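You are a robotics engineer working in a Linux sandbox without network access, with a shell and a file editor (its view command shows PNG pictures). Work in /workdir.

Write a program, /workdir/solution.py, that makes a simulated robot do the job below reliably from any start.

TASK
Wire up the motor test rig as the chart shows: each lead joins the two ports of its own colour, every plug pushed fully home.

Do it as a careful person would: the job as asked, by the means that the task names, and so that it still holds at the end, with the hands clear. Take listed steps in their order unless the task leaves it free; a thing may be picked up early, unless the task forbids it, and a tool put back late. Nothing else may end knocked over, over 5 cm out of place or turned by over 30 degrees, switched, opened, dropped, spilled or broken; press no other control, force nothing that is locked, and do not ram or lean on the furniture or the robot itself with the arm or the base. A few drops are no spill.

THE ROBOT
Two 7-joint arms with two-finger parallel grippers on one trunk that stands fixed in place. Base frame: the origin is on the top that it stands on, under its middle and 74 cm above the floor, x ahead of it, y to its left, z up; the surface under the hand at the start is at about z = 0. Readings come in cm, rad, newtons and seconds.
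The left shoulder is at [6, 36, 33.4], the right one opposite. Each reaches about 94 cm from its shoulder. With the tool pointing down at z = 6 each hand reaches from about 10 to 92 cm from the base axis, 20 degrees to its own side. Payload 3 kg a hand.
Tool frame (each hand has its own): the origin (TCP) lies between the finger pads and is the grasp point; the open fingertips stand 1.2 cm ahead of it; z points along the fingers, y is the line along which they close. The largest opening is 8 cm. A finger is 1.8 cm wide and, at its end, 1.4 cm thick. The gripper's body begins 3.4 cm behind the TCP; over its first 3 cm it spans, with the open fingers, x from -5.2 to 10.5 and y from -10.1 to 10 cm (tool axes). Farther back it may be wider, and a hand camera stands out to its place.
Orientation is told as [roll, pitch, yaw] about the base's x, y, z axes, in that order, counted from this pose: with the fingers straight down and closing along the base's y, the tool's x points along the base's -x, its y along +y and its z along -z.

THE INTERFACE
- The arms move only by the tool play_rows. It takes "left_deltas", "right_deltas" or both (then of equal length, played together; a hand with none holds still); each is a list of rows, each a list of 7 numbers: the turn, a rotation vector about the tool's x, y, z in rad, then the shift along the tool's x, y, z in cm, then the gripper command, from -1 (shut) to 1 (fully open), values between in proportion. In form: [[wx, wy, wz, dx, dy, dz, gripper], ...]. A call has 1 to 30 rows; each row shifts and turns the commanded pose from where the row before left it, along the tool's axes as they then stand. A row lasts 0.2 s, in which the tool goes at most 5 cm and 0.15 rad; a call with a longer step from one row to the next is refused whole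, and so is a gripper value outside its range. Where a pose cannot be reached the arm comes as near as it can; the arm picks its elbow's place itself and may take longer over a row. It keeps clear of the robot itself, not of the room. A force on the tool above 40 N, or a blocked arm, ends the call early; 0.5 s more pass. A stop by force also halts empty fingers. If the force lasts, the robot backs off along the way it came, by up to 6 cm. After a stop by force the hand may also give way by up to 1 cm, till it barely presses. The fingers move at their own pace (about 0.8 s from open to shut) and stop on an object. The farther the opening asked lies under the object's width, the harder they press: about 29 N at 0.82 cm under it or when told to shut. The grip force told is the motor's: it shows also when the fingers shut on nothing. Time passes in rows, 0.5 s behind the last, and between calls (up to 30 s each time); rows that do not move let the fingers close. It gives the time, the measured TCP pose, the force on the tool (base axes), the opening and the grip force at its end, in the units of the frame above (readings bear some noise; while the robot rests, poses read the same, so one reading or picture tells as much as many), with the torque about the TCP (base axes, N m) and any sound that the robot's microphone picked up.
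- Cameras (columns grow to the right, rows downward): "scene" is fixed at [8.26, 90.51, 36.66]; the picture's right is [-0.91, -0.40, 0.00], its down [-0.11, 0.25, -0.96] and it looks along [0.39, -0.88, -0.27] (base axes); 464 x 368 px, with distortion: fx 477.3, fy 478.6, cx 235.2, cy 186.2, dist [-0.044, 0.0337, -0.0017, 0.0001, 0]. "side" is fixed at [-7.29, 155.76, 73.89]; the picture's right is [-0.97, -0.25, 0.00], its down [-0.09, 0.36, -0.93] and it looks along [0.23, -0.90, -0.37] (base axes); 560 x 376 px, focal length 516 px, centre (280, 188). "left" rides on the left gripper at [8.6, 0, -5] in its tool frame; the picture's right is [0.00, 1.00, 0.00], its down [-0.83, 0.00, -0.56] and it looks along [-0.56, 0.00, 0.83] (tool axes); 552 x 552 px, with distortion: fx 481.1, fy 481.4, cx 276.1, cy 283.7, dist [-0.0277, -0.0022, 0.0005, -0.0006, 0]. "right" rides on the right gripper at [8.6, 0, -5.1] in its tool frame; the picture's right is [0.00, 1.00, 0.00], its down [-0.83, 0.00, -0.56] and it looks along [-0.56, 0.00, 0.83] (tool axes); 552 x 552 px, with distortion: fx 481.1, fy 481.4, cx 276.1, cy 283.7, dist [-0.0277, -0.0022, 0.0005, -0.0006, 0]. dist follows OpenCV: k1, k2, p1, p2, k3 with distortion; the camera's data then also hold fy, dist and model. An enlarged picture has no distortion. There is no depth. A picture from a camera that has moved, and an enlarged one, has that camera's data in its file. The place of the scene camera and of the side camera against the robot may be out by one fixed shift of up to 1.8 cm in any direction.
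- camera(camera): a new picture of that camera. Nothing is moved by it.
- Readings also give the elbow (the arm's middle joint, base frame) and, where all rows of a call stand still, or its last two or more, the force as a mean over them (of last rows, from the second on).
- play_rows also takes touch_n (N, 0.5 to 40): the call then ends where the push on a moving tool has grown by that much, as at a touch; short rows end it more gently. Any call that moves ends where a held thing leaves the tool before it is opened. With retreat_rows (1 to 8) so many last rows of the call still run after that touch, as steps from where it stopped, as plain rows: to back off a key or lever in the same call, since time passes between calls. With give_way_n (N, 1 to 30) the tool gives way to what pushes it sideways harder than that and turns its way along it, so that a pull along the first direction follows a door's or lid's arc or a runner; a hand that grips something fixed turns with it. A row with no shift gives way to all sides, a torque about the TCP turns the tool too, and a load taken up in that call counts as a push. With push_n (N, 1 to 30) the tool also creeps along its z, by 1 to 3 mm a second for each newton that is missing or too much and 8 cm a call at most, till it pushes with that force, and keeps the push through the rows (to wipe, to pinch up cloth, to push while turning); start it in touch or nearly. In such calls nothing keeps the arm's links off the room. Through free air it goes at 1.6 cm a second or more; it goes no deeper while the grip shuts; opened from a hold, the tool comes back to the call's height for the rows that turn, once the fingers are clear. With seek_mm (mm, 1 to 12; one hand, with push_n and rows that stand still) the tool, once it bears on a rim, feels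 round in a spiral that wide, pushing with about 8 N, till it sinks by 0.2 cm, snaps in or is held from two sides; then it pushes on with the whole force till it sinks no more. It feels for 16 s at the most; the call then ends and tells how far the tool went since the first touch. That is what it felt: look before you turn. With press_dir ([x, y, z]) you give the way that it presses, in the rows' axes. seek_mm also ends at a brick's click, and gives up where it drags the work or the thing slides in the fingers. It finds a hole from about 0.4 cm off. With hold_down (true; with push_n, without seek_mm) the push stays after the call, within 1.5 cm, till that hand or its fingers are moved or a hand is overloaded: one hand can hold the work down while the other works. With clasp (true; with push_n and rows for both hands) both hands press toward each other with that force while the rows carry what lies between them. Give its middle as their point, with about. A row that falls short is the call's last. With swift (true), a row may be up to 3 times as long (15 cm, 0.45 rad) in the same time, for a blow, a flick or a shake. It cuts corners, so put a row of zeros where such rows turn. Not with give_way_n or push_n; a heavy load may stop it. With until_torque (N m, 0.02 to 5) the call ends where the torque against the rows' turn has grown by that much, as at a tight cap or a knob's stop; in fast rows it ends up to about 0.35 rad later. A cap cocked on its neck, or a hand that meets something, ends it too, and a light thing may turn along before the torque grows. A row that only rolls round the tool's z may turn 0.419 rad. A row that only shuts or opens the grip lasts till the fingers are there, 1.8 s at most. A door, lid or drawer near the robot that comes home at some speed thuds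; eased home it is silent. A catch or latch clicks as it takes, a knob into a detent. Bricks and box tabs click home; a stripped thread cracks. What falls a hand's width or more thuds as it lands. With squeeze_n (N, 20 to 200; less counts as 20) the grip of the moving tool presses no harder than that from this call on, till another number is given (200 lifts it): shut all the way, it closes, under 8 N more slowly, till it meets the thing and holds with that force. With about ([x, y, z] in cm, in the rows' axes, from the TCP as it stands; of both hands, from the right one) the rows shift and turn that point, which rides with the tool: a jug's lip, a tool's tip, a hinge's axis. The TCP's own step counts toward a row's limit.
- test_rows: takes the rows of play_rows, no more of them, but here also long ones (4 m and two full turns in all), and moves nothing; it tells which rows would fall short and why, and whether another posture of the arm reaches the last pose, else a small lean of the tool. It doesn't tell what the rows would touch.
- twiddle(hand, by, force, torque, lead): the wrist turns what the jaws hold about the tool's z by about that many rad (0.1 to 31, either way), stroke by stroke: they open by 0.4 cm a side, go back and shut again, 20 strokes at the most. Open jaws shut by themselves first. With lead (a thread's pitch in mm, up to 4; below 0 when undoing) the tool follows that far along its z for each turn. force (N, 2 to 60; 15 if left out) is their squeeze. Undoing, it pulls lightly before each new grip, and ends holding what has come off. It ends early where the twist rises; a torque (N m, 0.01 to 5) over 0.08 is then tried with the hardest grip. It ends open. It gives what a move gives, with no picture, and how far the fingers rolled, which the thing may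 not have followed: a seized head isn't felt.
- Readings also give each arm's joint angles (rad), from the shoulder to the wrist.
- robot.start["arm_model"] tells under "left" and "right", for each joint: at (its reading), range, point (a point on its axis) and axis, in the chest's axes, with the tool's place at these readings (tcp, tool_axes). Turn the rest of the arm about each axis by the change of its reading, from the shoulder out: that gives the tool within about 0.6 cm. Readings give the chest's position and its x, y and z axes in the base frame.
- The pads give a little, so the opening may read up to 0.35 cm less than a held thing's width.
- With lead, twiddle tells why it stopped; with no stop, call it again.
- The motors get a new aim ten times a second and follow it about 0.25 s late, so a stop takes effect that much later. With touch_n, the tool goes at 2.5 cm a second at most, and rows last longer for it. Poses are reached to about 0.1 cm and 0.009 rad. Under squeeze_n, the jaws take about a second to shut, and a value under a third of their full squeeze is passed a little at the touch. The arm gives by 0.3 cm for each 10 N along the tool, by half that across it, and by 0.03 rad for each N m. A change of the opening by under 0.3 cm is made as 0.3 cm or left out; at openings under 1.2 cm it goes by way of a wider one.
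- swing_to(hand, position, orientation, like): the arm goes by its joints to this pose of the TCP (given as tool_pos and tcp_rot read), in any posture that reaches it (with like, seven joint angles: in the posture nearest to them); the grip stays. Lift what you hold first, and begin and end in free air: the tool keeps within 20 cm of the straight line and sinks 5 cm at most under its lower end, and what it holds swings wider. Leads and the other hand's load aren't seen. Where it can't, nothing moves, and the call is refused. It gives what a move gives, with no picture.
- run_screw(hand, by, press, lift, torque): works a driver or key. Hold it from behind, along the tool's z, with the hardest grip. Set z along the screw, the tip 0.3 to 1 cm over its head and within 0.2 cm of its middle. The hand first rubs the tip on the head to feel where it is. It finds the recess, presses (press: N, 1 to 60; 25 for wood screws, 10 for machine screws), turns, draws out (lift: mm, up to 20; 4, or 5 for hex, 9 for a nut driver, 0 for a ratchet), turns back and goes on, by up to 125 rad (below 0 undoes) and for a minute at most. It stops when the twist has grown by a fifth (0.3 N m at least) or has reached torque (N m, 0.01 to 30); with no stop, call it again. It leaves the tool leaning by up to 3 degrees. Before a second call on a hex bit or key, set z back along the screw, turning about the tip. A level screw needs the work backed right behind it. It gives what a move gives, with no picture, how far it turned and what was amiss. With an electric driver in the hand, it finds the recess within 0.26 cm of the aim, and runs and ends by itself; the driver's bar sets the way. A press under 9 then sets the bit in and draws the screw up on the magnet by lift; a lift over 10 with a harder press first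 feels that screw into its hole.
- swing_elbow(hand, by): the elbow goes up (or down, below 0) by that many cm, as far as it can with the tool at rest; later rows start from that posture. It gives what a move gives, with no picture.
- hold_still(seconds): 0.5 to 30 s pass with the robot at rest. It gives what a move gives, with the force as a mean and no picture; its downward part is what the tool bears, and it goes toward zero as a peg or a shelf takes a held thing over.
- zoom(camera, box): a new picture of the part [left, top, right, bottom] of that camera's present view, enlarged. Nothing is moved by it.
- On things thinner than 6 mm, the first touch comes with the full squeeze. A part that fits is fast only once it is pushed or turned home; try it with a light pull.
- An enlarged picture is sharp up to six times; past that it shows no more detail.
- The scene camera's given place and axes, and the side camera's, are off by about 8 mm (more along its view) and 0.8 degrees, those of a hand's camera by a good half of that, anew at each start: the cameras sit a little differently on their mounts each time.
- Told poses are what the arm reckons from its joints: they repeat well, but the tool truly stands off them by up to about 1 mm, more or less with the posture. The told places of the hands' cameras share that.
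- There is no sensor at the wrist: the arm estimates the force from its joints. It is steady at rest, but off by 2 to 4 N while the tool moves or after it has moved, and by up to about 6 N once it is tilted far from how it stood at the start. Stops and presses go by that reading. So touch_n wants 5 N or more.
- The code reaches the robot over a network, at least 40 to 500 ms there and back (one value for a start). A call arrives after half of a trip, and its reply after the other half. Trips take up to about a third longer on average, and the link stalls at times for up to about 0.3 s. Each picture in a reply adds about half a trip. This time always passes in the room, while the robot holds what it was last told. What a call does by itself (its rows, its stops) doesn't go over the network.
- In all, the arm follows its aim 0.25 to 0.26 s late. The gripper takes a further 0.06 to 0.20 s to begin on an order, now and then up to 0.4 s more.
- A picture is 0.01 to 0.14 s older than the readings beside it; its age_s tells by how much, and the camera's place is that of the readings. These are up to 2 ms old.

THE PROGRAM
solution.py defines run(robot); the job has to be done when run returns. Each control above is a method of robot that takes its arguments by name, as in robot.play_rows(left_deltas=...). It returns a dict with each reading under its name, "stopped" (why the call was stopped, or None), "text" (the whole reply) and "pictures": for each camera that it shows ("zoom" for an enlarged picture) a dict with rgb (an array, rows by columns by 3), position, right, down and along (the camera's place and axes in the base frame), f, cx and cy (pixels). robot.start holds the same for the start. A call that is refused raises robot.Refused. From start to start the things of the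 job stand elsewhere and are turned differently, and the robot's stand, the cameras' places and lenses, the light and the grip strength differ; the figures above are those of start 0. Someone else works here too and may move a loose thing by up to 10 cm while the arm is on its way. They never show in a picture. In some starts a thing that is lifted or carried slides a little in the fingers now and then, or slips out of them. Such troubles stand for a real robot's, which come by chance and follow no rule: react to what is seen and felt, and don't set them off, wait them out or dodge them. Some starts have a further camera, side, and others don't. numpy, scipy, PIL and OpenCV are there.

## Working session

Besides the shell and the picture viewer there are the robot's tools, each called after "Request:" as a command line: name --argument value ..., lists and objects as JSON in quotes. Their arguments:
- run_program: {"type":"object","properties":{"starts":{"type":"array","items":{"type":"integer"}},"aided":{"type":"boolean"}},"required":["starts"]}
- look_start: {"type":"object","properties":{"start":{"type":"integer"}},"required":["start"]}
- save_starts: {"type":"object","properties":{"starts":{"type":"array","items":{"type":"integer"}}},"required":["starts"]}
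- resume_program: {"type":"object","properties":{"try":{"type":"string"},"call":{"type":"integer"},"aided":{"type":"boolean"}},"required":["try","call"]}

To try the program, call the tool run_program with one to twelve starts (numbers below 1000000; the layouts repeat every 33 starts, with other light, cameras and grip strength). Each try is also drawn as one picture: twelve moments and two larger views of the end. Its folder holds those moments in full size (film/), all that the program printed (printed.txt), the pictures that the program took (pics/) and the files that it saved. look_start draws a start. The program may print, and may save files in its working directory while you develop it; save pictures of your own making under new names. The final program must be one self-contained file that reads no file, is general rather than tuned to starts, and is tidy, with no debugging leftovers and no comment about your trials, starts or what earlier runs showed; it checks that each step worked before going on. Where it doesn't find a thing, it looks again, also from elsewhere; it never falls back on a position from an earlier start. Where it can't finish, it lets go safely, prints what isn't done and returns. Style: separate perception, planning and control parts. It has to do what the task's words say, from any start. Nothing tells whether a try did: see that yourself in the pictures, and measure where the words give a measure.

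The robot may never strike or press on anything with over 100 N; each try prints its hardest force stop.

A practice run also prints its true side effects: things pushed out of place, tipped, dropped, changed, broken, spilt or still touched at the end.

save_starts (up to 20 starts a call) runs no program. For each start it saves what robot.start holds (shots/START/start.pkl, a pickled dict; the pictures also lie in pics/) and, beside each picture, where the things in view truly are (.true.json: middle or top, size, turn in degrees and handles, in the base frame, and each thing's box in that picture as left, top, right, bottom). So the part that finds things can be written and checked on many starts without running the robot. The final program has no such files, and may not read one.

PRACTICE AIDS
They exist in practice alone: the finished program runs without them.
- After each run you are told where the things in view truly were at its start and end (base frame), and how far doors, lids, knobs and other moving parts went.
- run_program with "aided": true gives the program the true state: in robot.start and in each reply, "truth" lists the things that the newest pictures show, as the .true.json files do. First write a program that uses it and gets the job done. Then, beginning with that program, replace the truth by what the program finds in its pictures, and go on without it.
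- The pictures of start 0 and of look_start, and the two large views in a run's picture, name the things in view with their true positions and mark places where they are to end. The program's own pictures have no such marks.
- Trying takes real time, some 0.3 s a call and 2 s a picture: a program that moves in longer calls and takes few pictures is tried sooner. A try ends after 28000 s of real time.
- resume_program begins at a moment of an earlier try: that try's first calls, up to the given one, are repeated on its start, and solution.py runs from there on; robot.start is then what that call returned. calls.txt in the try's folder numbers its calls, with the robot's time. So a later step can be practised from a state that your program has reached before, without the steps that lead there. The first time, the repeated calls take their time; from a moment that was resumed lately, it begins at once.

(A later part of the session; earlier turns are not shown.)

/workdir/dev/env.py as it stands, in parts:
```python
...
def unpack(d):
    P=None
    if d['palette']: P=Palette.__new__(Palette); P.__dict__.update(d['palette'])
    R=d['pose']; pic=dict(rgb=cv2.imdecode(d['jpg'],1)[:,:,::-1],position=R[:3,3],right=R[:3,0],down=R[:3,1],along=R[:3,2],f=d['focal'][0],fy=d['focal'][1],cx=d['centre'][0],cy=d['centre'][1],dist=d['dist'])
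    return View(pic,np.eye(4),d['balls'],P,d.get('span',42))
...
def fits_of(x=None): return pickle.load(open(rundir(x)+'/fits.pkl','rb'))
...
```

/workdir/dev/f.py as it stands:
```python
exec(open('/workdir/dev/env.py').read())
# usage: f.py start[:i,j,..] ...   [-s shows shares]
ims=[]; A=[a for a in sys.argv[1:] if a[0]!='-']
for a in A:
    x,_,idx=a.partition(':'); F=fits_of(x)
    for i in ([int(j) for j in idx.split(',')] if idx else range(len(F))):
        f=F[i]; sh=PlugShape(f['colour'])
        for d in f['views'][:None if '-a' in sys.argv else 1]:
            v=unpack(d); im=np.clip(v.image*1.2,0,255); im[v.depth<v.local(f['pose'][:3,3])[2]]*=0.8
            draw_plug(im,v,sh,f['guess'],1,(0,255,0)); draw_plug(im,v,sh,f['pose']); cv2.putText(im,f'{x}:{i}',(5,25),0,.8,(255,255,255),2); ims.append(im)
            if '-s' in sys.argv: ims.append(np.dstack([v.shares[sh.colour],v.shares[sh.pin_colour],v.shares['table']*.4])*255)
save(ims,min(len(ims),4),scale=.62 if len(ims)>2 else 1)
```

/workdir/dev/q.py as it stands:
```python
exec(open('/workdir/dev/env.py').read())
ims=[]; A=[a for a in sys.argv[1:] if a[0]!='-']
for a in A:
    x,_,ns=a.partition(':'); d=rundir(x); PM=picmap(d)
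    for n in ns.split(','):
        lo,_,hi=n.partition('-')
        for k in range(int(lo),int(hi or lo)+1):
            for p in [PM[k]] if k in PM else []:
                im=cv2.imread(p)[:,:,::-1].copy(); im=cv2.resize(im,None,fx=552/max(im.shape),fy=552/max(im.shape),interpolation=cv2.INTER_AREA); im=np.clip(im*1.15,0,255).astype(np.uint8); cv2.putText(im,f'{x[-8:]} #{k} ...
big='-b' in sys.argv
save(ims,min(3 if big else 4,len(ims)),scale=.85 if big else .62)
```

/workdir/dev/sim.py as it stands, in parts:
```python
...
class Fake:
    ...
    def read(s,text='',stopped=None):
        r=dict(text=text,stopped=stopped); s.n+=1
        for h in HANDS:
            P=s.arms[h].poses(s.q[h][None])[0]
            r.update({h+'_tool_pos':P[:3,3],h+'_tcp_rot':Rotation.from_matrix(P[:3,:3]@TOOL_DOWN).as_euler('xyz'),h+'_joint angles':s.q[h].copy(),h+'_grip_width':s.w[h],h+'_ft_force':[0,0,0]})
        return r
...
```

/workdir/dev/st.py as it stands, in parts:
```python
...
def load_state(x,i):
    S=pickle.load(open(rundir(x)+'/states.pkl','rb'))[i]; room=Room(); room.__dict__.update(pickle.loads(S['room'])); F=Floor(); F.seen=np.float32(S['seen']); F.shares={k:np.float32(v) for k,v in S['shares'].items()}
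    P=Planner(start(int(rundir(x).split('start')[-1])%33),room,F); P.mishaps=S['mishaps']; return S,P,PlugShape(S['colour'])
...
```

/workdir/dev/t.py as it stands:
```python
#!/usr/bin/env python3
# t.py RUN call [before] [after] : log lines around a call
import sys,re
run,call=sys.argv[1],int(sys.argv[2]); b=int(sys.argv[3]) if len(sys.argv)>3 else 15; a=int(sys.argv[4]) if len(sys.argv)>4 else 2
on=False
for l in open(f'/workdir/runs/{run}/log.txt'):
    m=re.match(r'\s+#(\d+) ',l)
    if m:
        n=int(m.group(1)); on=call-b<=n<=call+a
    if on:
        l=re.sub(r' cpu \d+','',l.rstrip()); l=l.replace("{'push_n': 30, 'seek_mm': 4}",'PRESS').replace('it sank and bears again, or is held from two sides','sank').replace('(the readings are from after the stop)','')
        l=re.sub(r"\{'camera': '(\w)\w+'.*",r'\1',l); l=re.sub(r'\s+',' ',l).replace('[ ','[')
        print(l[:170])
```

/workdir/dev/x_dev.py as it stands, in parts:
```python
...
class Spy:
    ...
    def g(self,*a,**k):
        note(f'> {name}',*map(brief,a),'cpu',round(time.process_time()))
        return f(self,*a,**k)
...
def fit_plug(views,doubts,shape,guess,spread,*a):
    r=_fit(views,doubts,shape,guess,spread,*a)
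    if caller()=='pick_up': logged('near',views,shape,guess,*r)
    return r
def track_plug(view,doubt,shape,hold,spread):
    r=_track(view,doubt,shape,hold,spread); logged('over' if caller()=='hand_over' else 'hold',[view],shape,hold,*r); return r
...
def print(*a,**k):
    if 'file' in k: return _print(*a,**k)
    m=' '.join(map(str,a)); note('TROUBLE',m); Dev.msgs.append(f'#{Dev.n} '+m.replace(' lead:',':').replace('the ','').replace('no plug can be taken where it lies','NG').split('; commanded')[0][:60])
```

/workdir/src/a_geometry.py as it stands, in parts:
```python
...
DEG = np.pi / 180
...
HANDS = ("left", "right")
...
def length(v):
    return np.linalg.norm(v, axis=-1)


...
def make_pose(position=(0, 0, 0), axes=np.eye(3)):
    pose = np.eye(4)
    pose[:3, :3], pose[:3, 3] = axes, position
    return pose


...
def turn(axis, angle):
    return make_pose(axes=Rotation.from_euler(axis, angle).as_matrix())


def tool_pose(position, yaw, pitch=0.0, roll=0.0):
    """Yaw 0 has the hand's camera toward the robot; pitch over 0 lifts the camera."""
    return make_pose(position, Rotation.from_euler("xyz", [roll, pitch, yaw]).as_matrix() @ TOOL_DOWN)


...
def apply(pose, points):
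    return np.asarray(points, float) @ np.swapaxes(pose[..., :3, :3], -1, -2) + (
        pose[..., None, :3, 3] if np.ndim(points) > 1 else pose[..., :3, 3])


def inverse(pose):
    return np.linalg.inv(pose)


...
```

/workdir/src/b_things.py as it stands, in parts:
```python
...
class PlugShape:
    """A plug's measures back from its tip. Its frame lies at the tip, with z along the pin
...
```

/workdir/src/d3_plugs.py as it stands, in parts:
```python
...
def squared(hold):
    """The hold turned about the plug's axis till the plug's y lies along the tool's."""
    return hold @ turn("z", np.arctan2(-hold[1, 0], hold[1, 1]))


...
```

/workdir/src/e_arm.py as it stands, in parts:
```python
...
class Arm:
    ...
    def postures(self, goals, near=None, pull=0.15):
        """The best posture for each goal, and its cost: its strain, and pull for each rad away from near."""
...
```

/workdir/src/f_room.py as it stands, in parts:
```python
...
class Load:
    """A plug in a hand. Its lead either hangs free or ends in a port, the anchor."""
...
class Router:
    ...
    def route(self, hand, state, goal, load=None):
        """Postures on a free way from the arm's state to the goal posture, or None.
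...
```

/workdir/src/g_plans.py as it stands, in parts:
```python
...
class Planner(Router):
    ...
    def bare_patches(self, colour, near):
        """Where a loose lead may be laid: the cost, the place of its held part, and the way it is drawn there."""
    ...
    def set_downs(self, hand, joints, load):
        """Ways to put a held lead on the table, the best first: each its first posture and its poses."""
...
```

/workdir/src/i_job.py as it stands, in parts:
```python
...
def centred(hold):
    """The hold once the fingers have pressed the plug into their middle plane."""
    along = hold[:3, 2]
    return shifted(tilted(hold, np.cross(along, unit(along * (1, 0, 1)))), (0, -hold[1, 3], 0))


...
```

```bash
cd /workdir && grep -n "pop" runs/073*/log.txt | sed 's/runs.073_//; s/log.txt:[0-9]*: *//' | cut -c1-190; python3 dev/t.py 073_start1 277 50 0 | grep -v "^ *#[0-9]* \(zoom\|camera\)" | cut -c1-140 | head -70
```

```text
start1/#243 t409 play l [33.62  3.73 20.16] [-44 -23 -43] w 3.01 F [-1.  1. -0.]   heard: pop
start1/#880 t1462 play r [29.06 15.46  7.8 ] [  0   0 120] w 1.14 F [ 1.  1. -2.]   heard: pop
start13/#120 t229 play l [40.43 -5.62  8.02] [ 0  0 30] w 1.04 F [-1.  1. -1.]   heard: pop
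start6/#510 t884 play l [24.98 -5.87  8.47] [   0    0 -135] w 1.0 F [ 1. -1. -1.]   heard: pop
start6/#1136 t2029 swin l [42.51 29.04 39.16] [  -3    7 -124] w 2.23 F [ 3. -1. -3.]   heard: pop
 #227 t383 swin l [22.66 -9.1 6.49] [-8 -12 55] w 3.53 F [-1. 2. 2.]
 fit 16 near yellow [24.77 -7.69 1.03] slope -12 moved [0. -0.08 -0.01] [-0. 0.] roll 0 fit [0.84] | err [0.07 0.01 0.03] 79
 #229 t385 play l [23.55 -8.85 3.02] [-8 -12 55] w 2.04 F [-2. 2. 2.]
 #230 t386 play l [23.94 -8.65 1.72] [-8 -12 55] w 2.04 F [-1. 3. 3.] {'touch_n': 12}
 #231 t387 play l [23.89 -8.65 1.71] [-8 -12 55] w 1.01 F [-2. 3. 4.]
 #232 t389 play l [25.34 -8.57 9.12] [-8 -12 55] w 1.01 F [-1. 2. -0.]
> hand_over left yellow>4
 #233 t392 swin l [27.34 -0.2 10.49] [-2 -19 178] w 1.01 F [-0. 2. -0.]
 #234 t395 swin l [32.44 -0.08 16.56] [-45 -23 -43] w 1.0 F [9. -8. -15.]
 #235 t396 play r [36.99 -37. 44.02] [0 0 90] w 4.0 F [2. 1. -1.]
 #236 t399 swin r [40.25 -20.14 32.05] [35 12 32] w 4.0 F [1. 2. 2.]
 #237 t401 swin r [37.03 -5.16 19.23] [-15 66 -60] w 4.0 F [2. 1. 0.]
 fit 17 over yellow [-1.15 0.01 0.99] slope -1 moved [-0.06 -0.01 -0.03] [0.02 0.02] roll 0 fit 0.7
 #239 t402 play r [34.78 -3.13 17.62] [-15 66 -61] w 4.0 F [1. 0. 3.]
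 #240 t404 play r [33.78 -2.18 17.14] [-14 66 -60] w 4.0 F [0. 1. 2.] {'touch_n': 12}
 #241 t406 play r [33.81 -2.16 17.14] [-14 66 -60] w 1.08 F [1. 2. 2.]
 #242 t408 play l [32.51 -0.1 16.54] [-44 -23 -43] w 2.84 F [7. -3. -7.]
 #243 t409 play l [33.62 3.73 20.16] [-44 -23 -43] w 3.01 F [-1. 1. -0.] heard: pop
 #244 t411 swin l [39.36 27.27 38.89] [-5 -14 -89] w 3.01 F [0. 2. -0.]
 #245 t412 swin l [37.01 37.03 44.02] [0 0 -90] w 3.01 F [-1. 2. -0.]
> measure_hold right
 fit 18 hold yellow tip [0.06 -0.02 3.87] tilt [-2. 1.] abs 0 moved [0.14 -0.05 0.12] [-0.03 0.01] roll 0 fit 0.87
> plug_in right yellow>4
 #247 t414 swin r [34.58 0.61 12.39] [3 7 14] w 1.04 F [1. -1. 1.]
 #248 t416 swin r [38.08 0.24 10.15] [0 1 1] w 1.04 F [1. 2. -1.]
> push_pin_home right yellow>4 .
 #249 t417 play r [37.91 0.16 8.99] [0 2 0] w 1.04 F [1. 1. 1.]
> measure_hold right
 fit 19 hold yellow tip [0.17 -0.04 3.93] tilt [-1. 1.] abs 0 moved [0.1 -0.07 0.06] [0. 0.01] roll 0 fit 0.84
 disc [-0.01 -0.01 0. ]
 #252 t419 play r [38.02 0.29 7. ] [0 1 0] w 1.04 F [1. -1. 1.]
 #253 t429 play r [37.91 0.39 5.66] [-1 1 0] w 1.04 F [2. 0. 0.] {'push_n': 10, 'seek_mm': 4} sank
 #254 t431 play r [38.03 0.33 5.14] [-1 1 0] w 1.04 F [1. -1. 24.] {'push_n': 24, 'give_way_n': 2} heard: snap
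 #255 t432 play r [38. 0.3 5.15] [0 1 0] w 1.04 F [6. 4. 5.]
 #256 t434 play r [38. 0.3 5.15] [0 1 0] w 1.74 F [3. 1. 0.]
 #257 t435 play r [37.92 0.06 6.88] [-1 2 0] w 1.74 F [1. 0. -1.]
> push_on_shoulder right yellow 4 .
 #258 t436 play r [37.74 0.26 7.01] [0 0 0] w 1.74 F [2. 0. -1.]
 #259 t437 play r [37.75 0.26 7.01] [0 0 0] w 0.69 F [2. 0. -1.]
 #260 t438 play r [37.82 0.33 6.63] [0 0 0] w 0.78 F [1. -1. 11.] {'push_n': 12}
 HEIGHT 4 0.06 w 3.01 0.78
 #261 t439 play r [37.81 0.32 6.65] [0 0 0] w 0.77 F [2. 1. 5.]
 #262 t440 play r [37.74 0.22 6.54] [0 0 0] w 1.67 F [3. 1. 2.]
 #263 t441 play r [37.79 0.26 8.69] [0 0 0] w 1.67 F [0. 1. -1.]
 #264 t443 play r [37.78 0.26 8.68] [0 0 0] w 5.47 F [0. 2. -0.]
 #265 t446 play r [34.81 0.27 17.72] [0 0 0] w 5.47 F [1. 0. -0.]
 #266 t447 play r [34.82 0.28 17.71] [0 0 0] w 5.97 F [1. 0. -0.]
 #267 t449 swin r [43.37 -17.81 32.13] [3 -1 45] w 5.97 F [1. 2. -0.]
 #268 t452 swin r [37.02 -36.99 44.05] [0 0 90] w 5.97 F [2. 1. -0.]
> check_ports
 #269 t453 play l [37.01 37.02 44.01] [0 0 -90] w 8.0 F [-0. 2. -1.]
 #270 t456 swin l [38.4 19.02 33.39] [1 0 -46] w 8.0 F [-0. 2. 2.]
 #271 t458 swin l [26.71 4.25 22.06] [0 0 0] w 8.0 F [0. 1. -0.]
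 #273 t461 swin l [29.42 10.12 22.06] [0 0 -50] w 8.0 F [-3. 1. 1.]
 #275 t463 swin l [35.62 11.74 22.04] [0 0 -100] w 8.0 F [-1. 1. -0.]
 #277 t465 swin l [37.01 37. 44.06] [0 0 -90] w 8.0 F [-1. 2. 0.]
 port 0 [0.08 0.63]
 port 3 [0.03 0.69]
TROUBLE yellow lead: a plug is out of its port again
 port 4 [0.11 0.73]
> connect yellow>1
> pick_up yellow>1
> choose_pick yellow>1
```

```bash
cd /workdir && python3 dev/t.py 073_start15 363 85 0 | grep -v "^ *#[0-9]* \(zoom\|camera\)" | grep -v swin | cut -c1-150 | head -90
```

```text
 fit 21 near orange [23.72 -15.87 0.56] slope 0 moved [0.01 0.05 -0.2 ] [-0.01 -0.01] roll 0 fit [0.85] | err [0.02 -0.17 -0.04] 90
 #280 t460 play l [23.34 -14.78 2.68] [0 0 -76] w 1.95 F [-0. 0. 0.]
 #281 t462 play l [23.48 -14.7 1.33] [0 0 -75] w 1.95 F [-2. -2. 3.] {'touch_n': 12}
 #282 t463 play l [23.48 -14.7 1.33] [0 0 -75] w 1.02 F [-2. -2. 3.]
 #283 t467 play l [23.42 -14.73 26.25] [0 0 -76] w 1.02 F [-2. -0. 0.]
> hand_over left orange>2
 #285 t470 play r [37.01 -36.98 44.01] [0 0 90] w 3.97 F [-1. 2. 0.]
 fit 22 over orange [-1.15 0. 0.7 ] slope 1 moved [0.09 -0. 0.03] [-0.02 0.01] roll 0 fit 0.75
 #289 t476 play r [31.97 -22.28 26.39] [7 68 -57] w 3.97 F [5. 1. -1.]
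 #290 t478 play r [31.44 -21.19 25.84] [7 68 -57] w 3.97 F [4. 0. -1.] {'touch_n': 12}
 #291 t479 play r [31.39 -21.11 25.84] [7 67 -58] w 1.02 F [5. -0. -2.]
 #292 t480 play l [30.06 -17.93 25.24] [-13 -21 -64] w 3.04 F [-3. -1. 1.]
 #293 t481 play l [30.33 -15.93 29.82] [-13 -21 -64] w 3.04 F [0. -2. -3.]
> measure_hold right
 fit 23 hold orange tip [0.12 0.04 4.68] tilt [1. -0.] abs 0 moved [0.07 0.04 0.03] [0.02 -0. ] roll 0 fit 0.89
> plug_in right orange>2
> lay_down right orange>2 .
 #298 t492 play r [34.79 -5.63 10.91] [0 -1 -15] w 1.02 F [1. -0. 2.]
 curl 263
> push_pin_home right orange>2 .
 #299 t494 play r [34.83 -5.72 9.92] [1 -1 -15] w 1.02 F [-1. 1. 0.]
> measure_hold right
 fit 24 hold orange tip [0.36 0.07 4.78] tilt [4. -0.] abs 0 moved [0.11 0.07 0.1 ] [0.05 -0. ] roll 0 fit 0.84
 disc [0.05 0.16 0. ]
 #302 t495 play r [34.85 -5.53 7.89] [0 -1 -16] w 1.02 F [0. 0. 2.]
 #303 t513 play r [35.03 -5.5 6.28] [0 -1 -14] w 1.02 F [-6. 3. 10.] {'push_n': 10, 'seek_mm': 4}
 #304 t515 play r [35.06 -5.52 6.01] [0 -1 -14] w 1.02 F [-2. 0. 20.] {'push_n': 24, 'give_way_n': 2}
> twist_home right
 #305 t519 play r [34.93 -5.49 5.83] [-1 -1 -14] w 1.02 F [-7. 1. 25.] {'push_n': 25}
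 #306 t522 play r [34.93 -5.49 5.83] [-1 -1 -14] w 1.02 F [-6. 2. 25.] {'push_n': 25}
 #307 t523 play r [34.93 -5.51 5.85] [-1 -1 -14] w 1.02 F [-0. 4. 6.]
 #308 t524 play r [34.9 -5.83 9.82] [0 -1 -15] w 1.02 F [-1. 1. -1.]
> measure_hold right
 fit 25 hold orange tip [-0.13 0.13 4.67] tilt [1. 1.] abs 0 moved [-0.28 0.08 -0.22] [-0. 0.02] roll 0 fit 0.75
 disc [0.06 0.13 0. ]
 #311 t530 play r [34.53 -5.51 7.65] [0 -1 -15] w 1.02 F [-2. -0. -0.]
 #312 t547 play r [35.09 -5.6 6.22] [0 -1 -15] w 1.02 F [2. 0. 5.] {'push_n': 10, 'seek_mm': 4}
 #313 t548 play r [35.08 -5.61 6.24] [0 -2 -16] w 1.02 F [2. 2. 2.]
 #314 t549 play r [34.57 -5.59 9.81] [0 -1 -15] w 1.02 F [-0. 1. -1.]
> measure_hold right
 fit 26 hold orange tip [-0.35 0.07 4.59] tilt [-0. -0.] abs 0 moved [-0.14 0.07 -0.08] [-0.03 -0. ] roll 0 fit 0.87
 disc [0.04 0.14 0. ]
 #317 t551 play r [34.49 -5.44 7.63] [0 0 -15] w 1.02 F [2. 0. -0.]
 #318 t568 play r [33.8 -5.58 5.22] [0 1 -16] w 1.06 F [-1. 1. 3.] {'push_n': 10, 'seek_mm': 4} sank
 #319 t569 play r [33.8 -5.59 5.33] [0 1 -15] w 1.06 F [-2. 1. -1.]
 #320 t571 play r [34.5 -5.46 9.7 ] [0 1 -16] w 1.06 F [-0. 1. -1.]
> measure_hold right
 fit 27 hold orange tip [0.27 0.05 4.47] tilt [11. -0.] abs 0 moved [0.1 0.06 -0.07] [0.2 -0. ] roll 0 fit 0.81
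 disc [0.04 0.15 0. ]
 #323 t575 play r [34.26 -5.34 7.54] [0 -11 -16] w 1.06 F [-1. 2. 2.]
 #324 t593 play r [34.22 -5.35 6.47] [0 -11 -16] w 1.06 F [-3. -3. 11.] {'push_n': 10, 'seek_mm': 4}
 #325 t595 play r [34.25 -5.27 6.43] [-1 -11 -15] w 1.06 F [0. -2. 26.] {'push_n': 24, 'give_way_n': 2}
> twist_home right
 #326 t598 play r [34.36 -5.33 6.3 ] [0 -11 -15] w 1.06 F [0. 1. 26.] {'push_n': 25}
 #327 t602 play r [34.42 -5.33 6.1 ] [-1 -11 -15] w 1.06 F [3. -2. 25.] {'push_n': 25}
 #328 t602 play r [34.39 -5.47 6.11] [-1 -11 -16] w 1.06 F [0. 2. 9.]
 #329 t604 play r [34.09 -5.51 9.37] [-1 -11 -15] w 1.06 F [-1. 1. 0.]
> measure_hold right
 fit 28 hold orange tip [0.86 0.03 3.94] tilt [25. 0.] abs 0 moved [-0. 0.03 -0.32] [0.26 0. ] roll 0 fit 0.78
TROUBLE orange lead: the plug sits badly in the fingers
 SNAP recover
> recover
> set_down left
> set_down right
 #334 t607 play r [34.07 -5.67 25.3 ] [-1 -11 -15] w 1.06 F [-0. 0. -1.]
 #335 t609 play r [34.1 -5.67 25.28] [-1 -11 -15] w 1.76 F [0. 1. -2.]
 #336 t610 play r [33.67 -5.56 27.42] [-1 -11 -15] w 1.76 F [0. 3. 0.]
 #337 t612 play r [33.68 -5.56 27.41] [-1 -11 -15] w 5.54 F [0. 3. 0.]
 #338 t615 play r [29.37 -4.39 34.71] [-1 -11 -15] w 5.54 F [-1. 1. 1.]
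 #339 t616 play r [29.39 -4.38 34.69] [-1 -11 -15] w 5.95 F [-1. 1. 0.]
 set down at [34.09 -5.51 9.37]
> check_ports
 #344 t624 play l [37.03 37.01 43.99] [0 0 -90] w 7.97 F [-0. -2. -1.]
 port 0 [0.05 0.57]
 port 3 [0.02 0.65]
 port 1 [0.14 0.75]
 port 4 [0.01 0.66]
> connect orange>2
> pick_up orange>2
> choose_pick orange>2
 #353 t637 play r [37.03 -36.96 43.96] [0 0 90] w 7.94 F [-0. 2. 0.]
 fit 29 rest orange [39.02 -2.11 1.3 ] slope -17 moved [0.32 0.07 -0.28] [-0.29 -0.06] roll 0 fit 0.8 | err [0.02 -0.01 -0.1 ] 72
 no useful pick; picks: 0 state 0
 fit 30 rest orange [41.93 3.55 1.45] slope 5 moved [0.37 -0.16 0.29] [0.08 0.03] roll 0 fit 0.42
> rearrange orange>2 .
TROUBLE orange lead: no plug can be taken where it lies
 SNAP recover
```

```bash
cd /workdir && python3 dev/q.py 073_start15:331-333
```

```text
(no output)
```

View /workdir/dev/a.png

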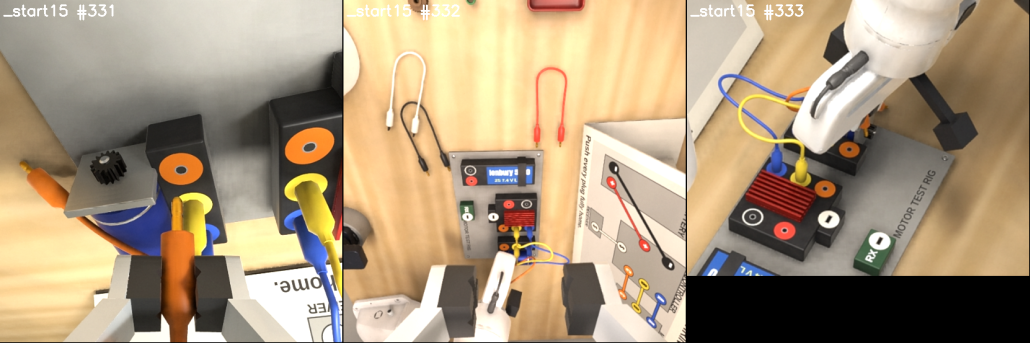

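```bash
cd /workdir && sed -n '303,305p;312p' runs/073_start15/calls.txt | cut -c1-500; python3 dev/f.py 073_start15:23,24,25,26,27
```

```text
303 515.0 s play_rows
304 518.6 s play_rows
305 522.2 s play_rows
312 547.9 s play_rows
```

View /workdir/dev/a.png

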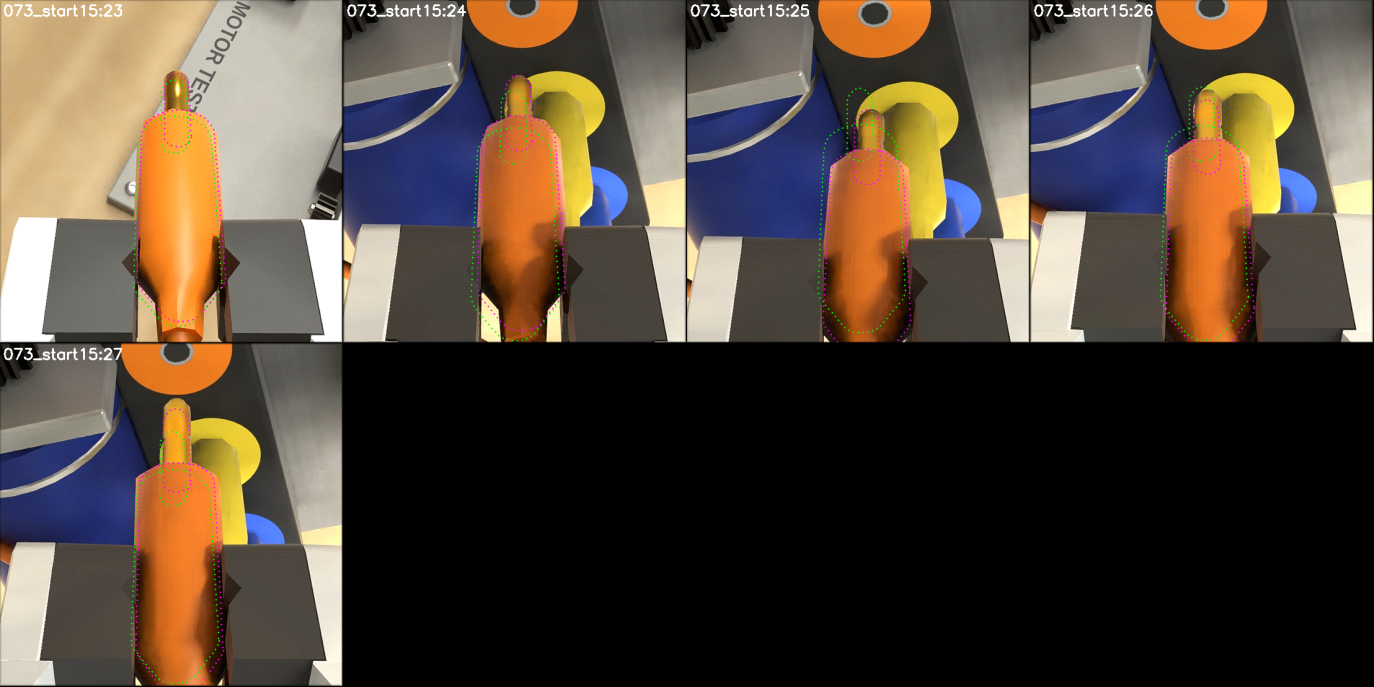

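```bash
cd /workdir && cat > dev/t44.py <<'E'
exec(open('/workdir/dev/env.py').read())
R=[]
for r in sorted(glob.glob('runs/073*')):
  F=fits_of(r[5:])
  for i,f in enumerate(F):
    if f['kind']!='hold' or f['colour']=='white': continue
    d=f['views'][0]; sh=PlugShape(f['colour']); best=None
    for h in HANDS:
        T=d['tools'][h][0]; W=T@f['pose']; c=apply(W,(0,0,-sh.end/2))
        for t in d['truth'] or []:
            if t['name']==sh.colour+' plug' and length(c-t['centre'])<1.2: best=T,W,c,t
    if not best: continue
    T,W,c,t=best
    k=0 if F[i-1]['kind']=='over' else 1 if F[i-2]['kind']=='over' else 2
    R.append([k,f['guess'][2,3],f['pose'][2,3],*((t['centre']-c)@T[:3,:3]),*apply(inverse(T),t['centre']),t['tilt'],T[2,2]])
R=np.array(R)
for k in (0,1,2):
  for lo,hi in ((3,4.05),(4.05,4.5),(4.5,6)):
    A=R[(R[:,0]==k)&(R[:,1]>lo)&(R[:,1]<hi)]
    if len(A): print(k,lo,len(A),'est z',A[:,2].mean().round(2),'err',A[:,3:6].mean(0),A[:,3:6].std(0),'true centre',A[:,6:9].mean(0),A[:,6:9].std(0))
E
python3 dev/t44.py
```

```text
0 3 58 est z 3.68 err [0.03 0.01 0.11] [0.13 0.08 0.09] true centre [0.04 0.01 1.44] [0.13 0.05 0.11]
0 4.05 17 est z 4.25 err [ 0.07 -0.04  0.09] [0.11 0.07 0.08] true centre [ 0.06 -0.03  1.99] [0.08 0.05 0.12]
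0 4.5 9 est z 4.57 err [ 0.03 -0.04  0.09] [0.12 0.09 0.05] true centre [ 0.02 -0.03  2.31] [0.09 0.03 0.07]
1 3 58 est z 3.68 err [-0.03 -0.    0.11] [0.09 0.07 0.09] true centre [0.05 0.   1.45] [0.13 0.06 0.11]
1 4.05 19 est z 4.31 err [-0.02 -0.01  0.05] [0.08 0.06 0.09] true centre [0.03 0.   2.01] [0.08 0.05 0.15]
1 4.5 7 est z 4.66 err [ 0.01 -0.04 -0.01] [0.13 0.07 0.04] true centre [ 0.04 -0.02  2.3 ] [0.1  0.03 0.06]
2 3 7 est z 3.63 err [-0.43  0.03  0.08] [0.3  0.04 0.41] true centre [-0.22 -0.    1.37] [0.18 0.06 0.5 ]
2 4.05 2 est z 4.12 err [ 0.29 -0.06 -0.36] [0.29 0.01 0.35] true centre [ 0.15 -0.01  1.52] [0.25 0.01 0.41]
2 4.5 4 est z 4.59 err [ 0.32 -0.12 -0.4 ] [0.16 0.04 0.26] true centre [ 0.17 -0.06  1.84] [0.08 0.05 0.3 ]
```

```bash
cd /workdir && python3 dev/t.py 073_start4 372 14 6 | grep -v swin | cut -c1-150; python3 dev/q.py 073_start4:359,360,365,366,374,375,384,386
```

```text
 #358 t629 play l [34.93 0.24 8.76] [0 -2 0] w 1.08 F [1. 2. 1.]
> measure_hold left
 #359 zoom l
 fit 29 hold orange tip [0.41 -0.12 3.52] tilt [7. 0.] abs 0 moved [0.07 -0.12 -0.05] [0.09 0. ] roll 0 fit 0.77
 #360 zoom l
 disc [0.08 -0.01 0. ]
 #361 t631 play l [34.99 0.33 6.57] [0 -7 1] w 1.08 F [0. -2. 1.]
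 #362 t648 play l [34.99 0.44 6.09] [0 -7 1] w 1.04 F [-2. -1. 8.] {'push_n': 10, 'seek_mm': 4}
 #363 t649 play l [35.07 0.55 6.12] [0 -7 1] w 1.04 F [1. -3. 2.]
 #364 t651 play l [34.85 0.32 8.56] [0 -7 1] w 1.04 F [2. 0. -1.]
> measure_hold left
 #365 zoom l
 fit 30 hold orange tip [0.71 -0.14 3.58] tilt [11. -0.] abs 0 moved [0.1 -0.14 0.11] [0.07 -0. ] roll 0 fit 0.71
 #366 zoom l
 disc [0.03 -0. 0. ]
 #367 t656 play l [34.92 0.38 6.65] [0 -11 0] w 1.04 F [0. 2. 1.]
 #368 t674 play l [34.89 0.24 5.73] [0 -11 1] w 1.04 F [0. 3. 10.] {'push_n': 10, 'seek_mm': 4}
 #369 t676 play l [34.31 0.2 4.81] [0 -13 1] w 1.04 F [1. 0. 19.] {'push_n': 24, 'give_way_n': 2}
> twist_home left
 #370 t679 play l [34.08 0.55 4.09] [0 -12 -1] w 1.04 F [-0. -0. 1.] {'push_n': 25} the force on the tool passed its limit at 40 N 
 #371 t680 play l [34.18 0.46 4.1 ] [0 -12 5] w 1.04 F [-1. -1. -1.] {'push_n': 25} the force on the tool passed its limit at 40 N 
 #372 t681 play l [34.17 0.47 4.09] [0 -12 4] w 1.04 F [-1. -1. -0.]
 #373 t682 play l [34.88 0.28 8.77] [0 -11 1] w 1.04 F [1. 2. 0.]
> measure_hold left
 #374 zoom l
 fit 31 hold orange tip [1.31 -0.15 3.59] tilt [18. -1.] abs 0 moved [0.27 -0.13 0.14] [0.12 -0.01] roll 0 fit 0.47
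 #375 zoom l
 disc [0.05 -0.01 0. ]
 #376 t685 play l [35.08 0.25 7.05] [0 -18 1] w 1.04 F [-2. 2. 9.]
 #377 t690 play l [34.69 0.28 6.15] [0 -22 3] w 1.03 F [-1. -1. 2.] {'push_n': 10, 'seek_mm': 4} sank
 #378 t693 play l [34.54 0.18 4.74] [0 -23 3] w 1.03 F [-3. 0. 22.] {'push_n': 24, 'give_way_n': 2}
> twist_home left
```

View /workdir/dev/a.png

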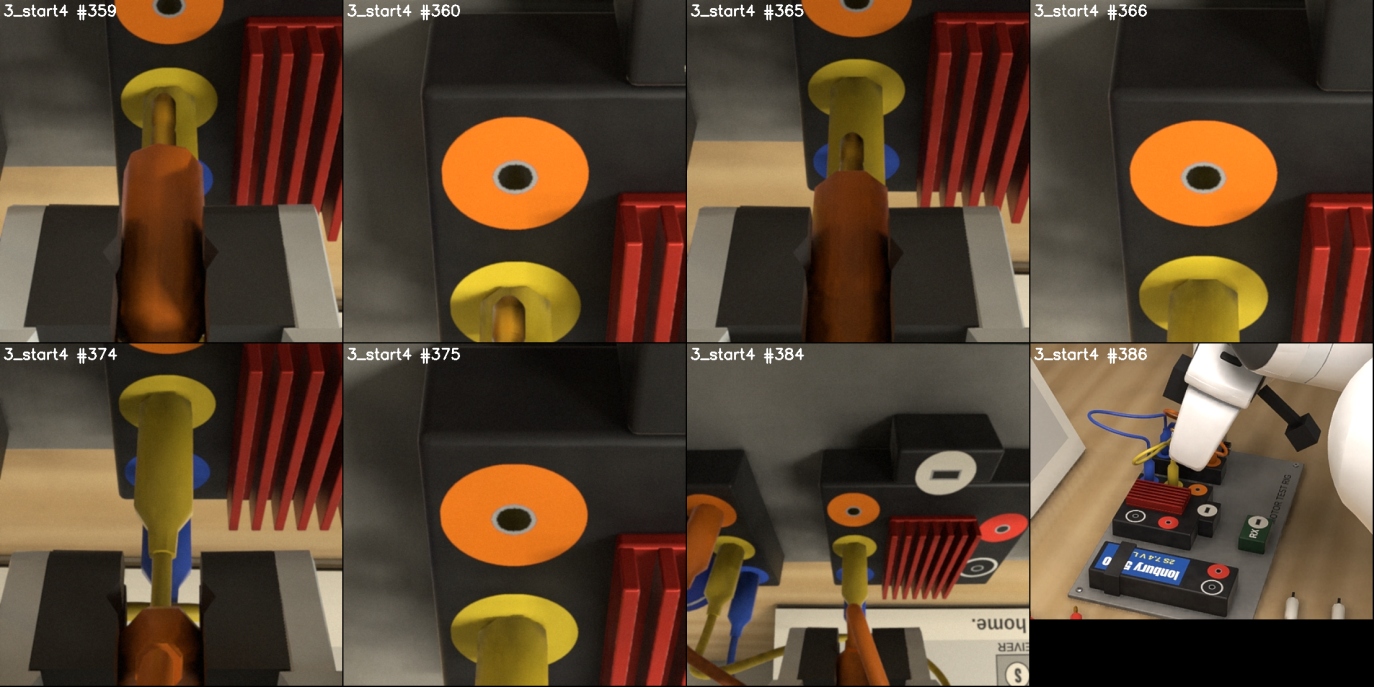

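```bash
cd /workdir && cat > dev/t45.py <<'E'
exec(open('/workdir/dev/env.py').read())
F=fits_of('073_start4')
for i in (27,28,29,30,31):
    f=F[i]; d=f['views'][0]; print(i,f['kind'],f['pose'][:3,3],f['pose'][:3,2])
    for t in d['truth']:
        if t['name']=='orange plug':
            T=d['tools']['left'][0]; c=apply(inverse(T),t['centre'])
            if length(c)<4: print('   ',t,c,T[:3,2])
E
python3 dev/t45.py; cat dev/env.py
```

```text
27 over [ 1.08 -0.07  0.82] [ 1.   -0.02  0.03]
28 hold [ 0.1  -0.03  3.58] [0.03 0.   1.  ]
    {'name': 'orange plug', 'centre': [35.1, -12.2, 12.1], 'size': [1.1, 1.1, 4.7], 'yaw': -123.0, 'tilt': 47, 'foot_top_z': [10.0, 14.1]} [-0.01  0.1   1.45] [-0.38 -0.59 -0.71]
29 hold [ 0.41 -0.12  3.52] [0.12 0.   0.99]
    {'name': 'orange plug', 'centre': [35.0, 0.2, 7.3], 'size': [1.1, 1.1, 4.7], 'yaw': 165.0, 'tilt': 0, 'foot_top_z': [5.0, 9.7]} [-0.02 -0.05  1.46] [ 0.04  0.01 -1.  ]
30 hold [ 0.71 -0.14  3.58] [ 0.19 -0.    0.98]
    {'name': 'orange plug', 'centre': [35.2, 0.2, 7.4], 'size': [1.1, 1.1, 4.7], 'yaw': -179.0, 'tilt': 16, 'foot_top_z': [5.0, 9.8]} [-0.21 -0.12  1.19] [ 0.12 -0.   -0.99]
31 hold [ 1.31 -0.15  3.59] [ 0.31 -0.01  0.95]
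    {'name': 'orange plug', 'centre': [35.8, 0.3, 8.3], 'size': [1.1, 1.1, 4.7], 'yaw': -179.0, 'tilt': 68, 'foot_top_z': [7.0, 9.7]} [-0.81  0.01  0.64] [ 0.2   0.   -0.98]
import sys,glob,pickle,json,time
for _p in sorted(glob.glob('/workdir/src/*.py')): exec(compile(open(_p).read(),_p,'exec'))
np.set_printoptions(precision=2,suppress=True,linewidth=170)
def start(k): return pickle.load(open(f'/workdir/shots/{k}/start.pkl','rb'))
def loadpic(path):
    c=json.load(open(path[:-4]+'.json')); c['rgb']=cv2.imread(path)[:,:,::-1].copy(); return c
def survey(k):
    return pickle.load(open(sorted(glob.glob(f'/workdir/runs/*_start{k}/survey.pkl'))[-1],'rb'))
def save(ims,cols,path='/workdir/dev/a.png',scale=1):
    h=max(i.shape[0] for i in ims); w=max(i.shape[1] for i in ims); out=[]
    for i in ims:
        if i.ndim==2: i=np.dstack([i]*3)
        o=np.zeros((h+2,w+2,3),np.uint8); o[:i.shape[0],:i.shape[1]]=np.clip(i,0,255); out.append(o)
    while len(out)%cols: out.append(out[0]*0)
    a=np.vstack([np.hstack(out[i:i+cols]) for i in range(0,len(out),cols)])
    cv2.imwrite(path,cv2.resize(a,None,fx=scale,fy=scale,interpolation=cv2.INTER_AREA)[:,:,::-1])
def own_balls(tool,opening):
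    b=finger_balls(opening); return apply(tool,b[:,:3]),b[:,3]+0.15
CAL=pickle.load(open('/workdir/dev/cal.pkl','rb'))
def views_of(k,tags=('over',)):
    L=survey(k); P={h:Palette(View(p,CAL[k][h][0],own_balls(T,8)),CAL[k][h][1]) for t,h,p,_,T in L if t=='mid'}
    return [View(p,CAL[k][h][0],own_balls(T,8),P[h]) for t,h,p,_,T in L if t in tags]
def true_plugs(k):
    T={}
    for l in survey(k):
        for t in l[3]:
            if t['name'].endswith('plug'): T[(t['name'],tuple(t['centre']))]=t
    return list(T.values())

def room_of(k,V=None):
    room=Room(); room.rig=CAL[k]['left'][1]; F=Floor()
    for v in (V or views_of(k))[::-1]: F.take_in(v,room)
    room.chart=find_chart(F); return room,F
def draw_plug(im,v,sh,pose,S=1,col=(255,0,255)):
    for rings in ([(sh.pin,sh.radius),(sh.shoulder,sh.radius),(sh.neck,.25)],[(0.05,.13),(.2,.2),(sh.pin,.2)]):
        p,_=outline(v,pose,np.concatenate([ring(r,32)-b*UP for b,r in rings])); u=(v.project(apply(pose,p))+.5)*S-.5
        for x in u: cv2.circle(im,np.round(x).astype(int).tolist(),1,col,-1)
def unpack(d):
    P=None
    if d['palette']: P=Palette.__new__(Palette); P.__dict__.update(d['palette'])
    R=d['pose']; pic=dict(rgb=cv2.imdecode(d['jpg'],1)[:,:,::-1],position=R[:3,3],right=R[:3,0],down=R[:3,1],along=R[:3,2],f=d['focal'][0],fy=d['focal'][1],cx=d['centre'][0],cy=d['centre'][1],dist=d['dist'])
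    return View(pic,np.eye(4),d['balls'],P,d.get('span',42))
def rundir(x=None):
    import os
    L=sorted(glob.glob(f'/workdir/runs/*_start{x}' if x is not None and '_' not in str(x) else f'/workdir/runs/{x or "*"}'),key=os.path.getmtime); return L[-1]
def fits_of(x=None): return pickle.load(open(rundir(x)+'/fits.pkl','rb'))
def picmap(d):
    import os,re
    P=sorted((p for p in glob.glob(d+'/pics/*.png') if not os.path.basename(p).startswith('000_')),key=lambda p:int(os.path.basename(p).split('_')[0]))
    N=[int(m[1]) for l in open(d+'/log.txt') if (m:=re.match(r'\s+#(\d+) (camera|zoom)',l)) and 'REFUSED' not in l]
    return dict(zip(N,P[len(P)-len(N):]))
```

```bash
cd /workdir && cat > dev/t46.py <<'E'
exec(open('/workdir/dev/env.py').read())
from multiprocessing import Pool
import copy
VAR=[(.02,.1,.03,.01,.04),(.02,.1,.1,.01,.04),(.03,.1,.15,.01,.02),(.05,.1,.4,.01,.15),(.1,.1,.3,.01,.1)]
def job(r):
  F=fits_of(r[5:]); R=[]
  for i,f in enumerate(F):
    if f['kind']!='hold' or f['colour']=='white' or F[i-1]['kind']!='hold': continue
    d=f['views'][0]; sh=PlugShape(f['colour']); best=None
    for h in HANDS:
        T=d['tools'][h][0]; c=apply(T,(0,0,1.6))
        for t in d['truth'] or []:
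            if t['name']==sh.colour+' plug' and length(c-t['centre'])<1.5: best=T,t
    if not best: continue
    T,t=best; v=unpack(d); g=squared(f['guess'])
    def ev(p,fit):
        W=T@centred(p); return [np.degrees(np.arccos(-W[2,2]))-t['tilt'],fit,*((t['centre']-apply(T@p,(0,0,-sh.end/2)))@T[:3,:3]),t['tilt']]
    row=[ev(g,0),ev(f['pose'],f['fits'])]
    p,(fit,)=fit_plug([v],[.03],sh,g,(.05,.1,.15,.01,.01)); row.append(ev(p,fit))
    s2=copy.copy(sh); s2.middle=(g[2,3]-1.2+sh.shoulder)/2
    for sp in VAR:
        row.append(ev(*track_plug(v,.03,s2,g,sp)))
    R.append((r[5:],i,F[i-2]['kind']=='over',row))
  return R
if __name__=='__main__':
  R=sum(Pool(4).map(job,sorted(glob.glob('runs/061*')+glob.glob('runs/073*'))),[]); pickle.dump(R,open('dev/t46.pkl','wb'))
  for first in (1,0):
    A=np.array([r[3] for r in R if r[2]==first]); print('first',first,len(A))
    for k,n in enumerate(['keep','wide','narrow']+VAR):
        e=np.abs(A[:,k,0]); x=np.abs(A[:,k,2]-np.median(A[:,k,2])); z=np.abs(A[:,k,4]-.1)
        print(f'{str(n):32}','tilt>2',(e>2).sum(),'>3',(e>3).sum(),'>5',(e>5).sum(),'mean',e.mean().round(2),'x>.2',(x>.2).sum(),'z>.25',(z>.25).sum(),'fit',A[:,k,1].mean().round(3))
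E
python3 dev/t46.py
```

```text
first 1 176
keep                             tilt>2 20 >3 14 >5 5 mean 1.39 x>.2 20 z>.25 2 fit 0.0
wide                             tilt>2 31 >3 20 >5 6 mean 1.32 x>.2 11 z>.25 8 fit 0.831
narrow                           tilt>2 20 >3 14 >5 5 mean 1.38 x>.2 17 z>.25 10 fit 0.838
(0.02, 0.1, 0.03, 0.01, 0.04)    tilt>2 25 >3 12 >5 6 mean 1.31 x>.2 15 z>.25 2 fit 0.84
(0.02, 0.1, 0.1, 0.01, 0.04)     tilt>2 16 >3 7 >5 5 mean 1.11 x>.2 15 z>.25 5 fit 0.844
(0.03, 0.1, 0.15, 0.01, 0.02)    tilt>2 20 >3 14 >5 5 mean 1.28 x>.2 17 z>.25 10 fit 0.843
(0.05, 0.1, 0.4, 0.01, 0.15)     tilt>2 30 >3 20 >5 11 mean 1.46 x>.2 17 z>.25 11 fit 0.847
(0.1, 0.1, 0.3, 0.01, 0.1)       tilt>2 27 >3 19 >5 7 mean 1.32 x>.2 16 z>.25 9 fit 0.848
first 0 50
keep                             tilt>2 30 >3 24 >5 21 mean 14.39 x>.2 32 z>.25 26 fit 0.0
wide                             tilt>2 28 >3 22 >5 17 mean 11.67 x>.2 35 z>.25 17 fit 0.714
narrow                           tilt>2 30 >3 24 >5 21 mean 14.38 x>.2 32 z>.25 22 fit 0.727
(0.02, 0.1, 0.03, 0.01, 0.04)    tilt>2 29 >3 22 >5 21 mean 13.82 x>.2 33 z>.25 25 fit 0.712
(0.02, 0.1, 0.1, 0.01, 0.04)     tilt>2 28 >3 23 >5 21 mean 13.69 x>.2 30 z>.25 23 fit 0.732
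(0.03, 0.1, 0.15, 0.01, 0.02)    tilt>2 30 >3 23 >5 21 mean 14.29 x>.2 31 z>.25 21 fit 0.732
(0.05, 0.1, 0.4, 0.01, 0.15)     tilt>2 29 >3 23 >5 19 mean 11.55 x>.2 31 z>.25 20 fit 0.762
(0.1, 0.1, 0.3, 0.01, 0.1)       tilt>2 27 >3 23 >5 21 mean 12.41 x>.2 33 z>.25 21 fit 0.746
```

```bash
cd /workdir && cat dev/st.py | head -30; cat > dev/t47.py <<'E'
exec(open('/workdir/dev/st.py').read().split('if __name__')[0])
S,P,sh=load_state('073_start15',0)
T=tool_pose((34.07,-5.67,25.3),-15*DEG,-11*DEG); q=P.arms['right'].postures(T[None])[0][0]
load=Load(sh,make_pose((0.27,0,4.47))@turn('y',11*DEG))
B=P.bare_patches('orange',T[:3,3]*(1,1,0)); print([(round(c,1),p[:2],o[:2]) for c,p,o in B[:12]])
st={'left':(P.rests['left'],8),'right':(q,1.06)}
for first,poses in itertools.islice(P.set_downs('right',q,load),4):
    print(poses[0][:3,3],poses[-1][:3,3],P.route('right',st,first,load) is not None)
E
python3 dev/t47.py
```

```text
exec(open('/workdir/dev/env.py').read())
def load_state(x,i):
    S=pickle.load(open(rundir(x)+'/states.pkl','rb'))[i]; room=Room(); room.__dict__.update(pickle.loads(S['room'])); F=Floor(); F.seen=np.float32(S['seen']); F.shares={k:np.float32(v) for k,v in S['shares'].items()}
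    P=Planner(start(int(rundir(x).split('start')[-1])%33),room,F); P.mishaps=S['mishaps']; return S,P,PlugShape(S['colour'])
if __name__=='__main__' and sys.argv[0].endswith('st.py'):
  for x in sys.argv[1:]:
    for i in range(len(pickle.load(open(rundir(x)+'/states.pkl','rb')))):
        S,P,sh=load_state(x,i); plug=S['plug']; t=time.process_time()
        picks=P.picks(sh,plug); e=P.errand(sh,S['port'],S['anchor_port']); u=P.useful_picks(e,plug,S['curl'])
        G=[P.front_grasp(sh,plug,f,0,0) for f in (0,np.pi)]
        print(x,i,sh.colour,S['anchor_port'],sh.centre(plug),'dir',round(np.arctan2(plug[1,2],plug[0,2])/DEG),'slope',round(np.arcsin(plug[2,2])/DEG),'clear',[g is not None and round(P.hand_clearance(P.room.distance,g[None],2)[0],1) for g in G],'picks',len(picks),'useful',[(p.hand[0],np.round(np.array(p.way)/DEG).tolist(),round(p.cost,1)) for p in u[:2]],f'{time.process_time()-t:.0f}s')
[(np.float64(1.2), array([ 30., -18.]), array([-0.71,  0.71])), (np.float64(1.2), array([ 26., -18.]), array([-0.71,  0.71])), (np.float64(1.3), array([ 22., -18.]), array([-0.71,  0.71])), (np.float64(1.4), array([ 38., -22.]), array([1., 0.])), (np.float64(1.4), array([ 22., -14.]), array([-0.71,  0.71])), (np.float64(1.4), array([ 26., -22.]), array([-1.,  0.])), (np.float64(1.5), array([ 42., -22.]), array([1., 0.])), (np.float64(1.5), array([ 18., -14.]), array([-0.71,  0.71])), (np.float64(1.6), array([ 34., -18.]), array([0., 1.])), (np.float64(1.6), array([ 30., -22.]), array([ 0.71, -0.71])), (np.float64(1.6), array([ 38., -30.]), array([ 0.71, -0.71])), (np.float64(1.6), array([ 30., -26.]), array([ 0.71, -0.71]))]
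```

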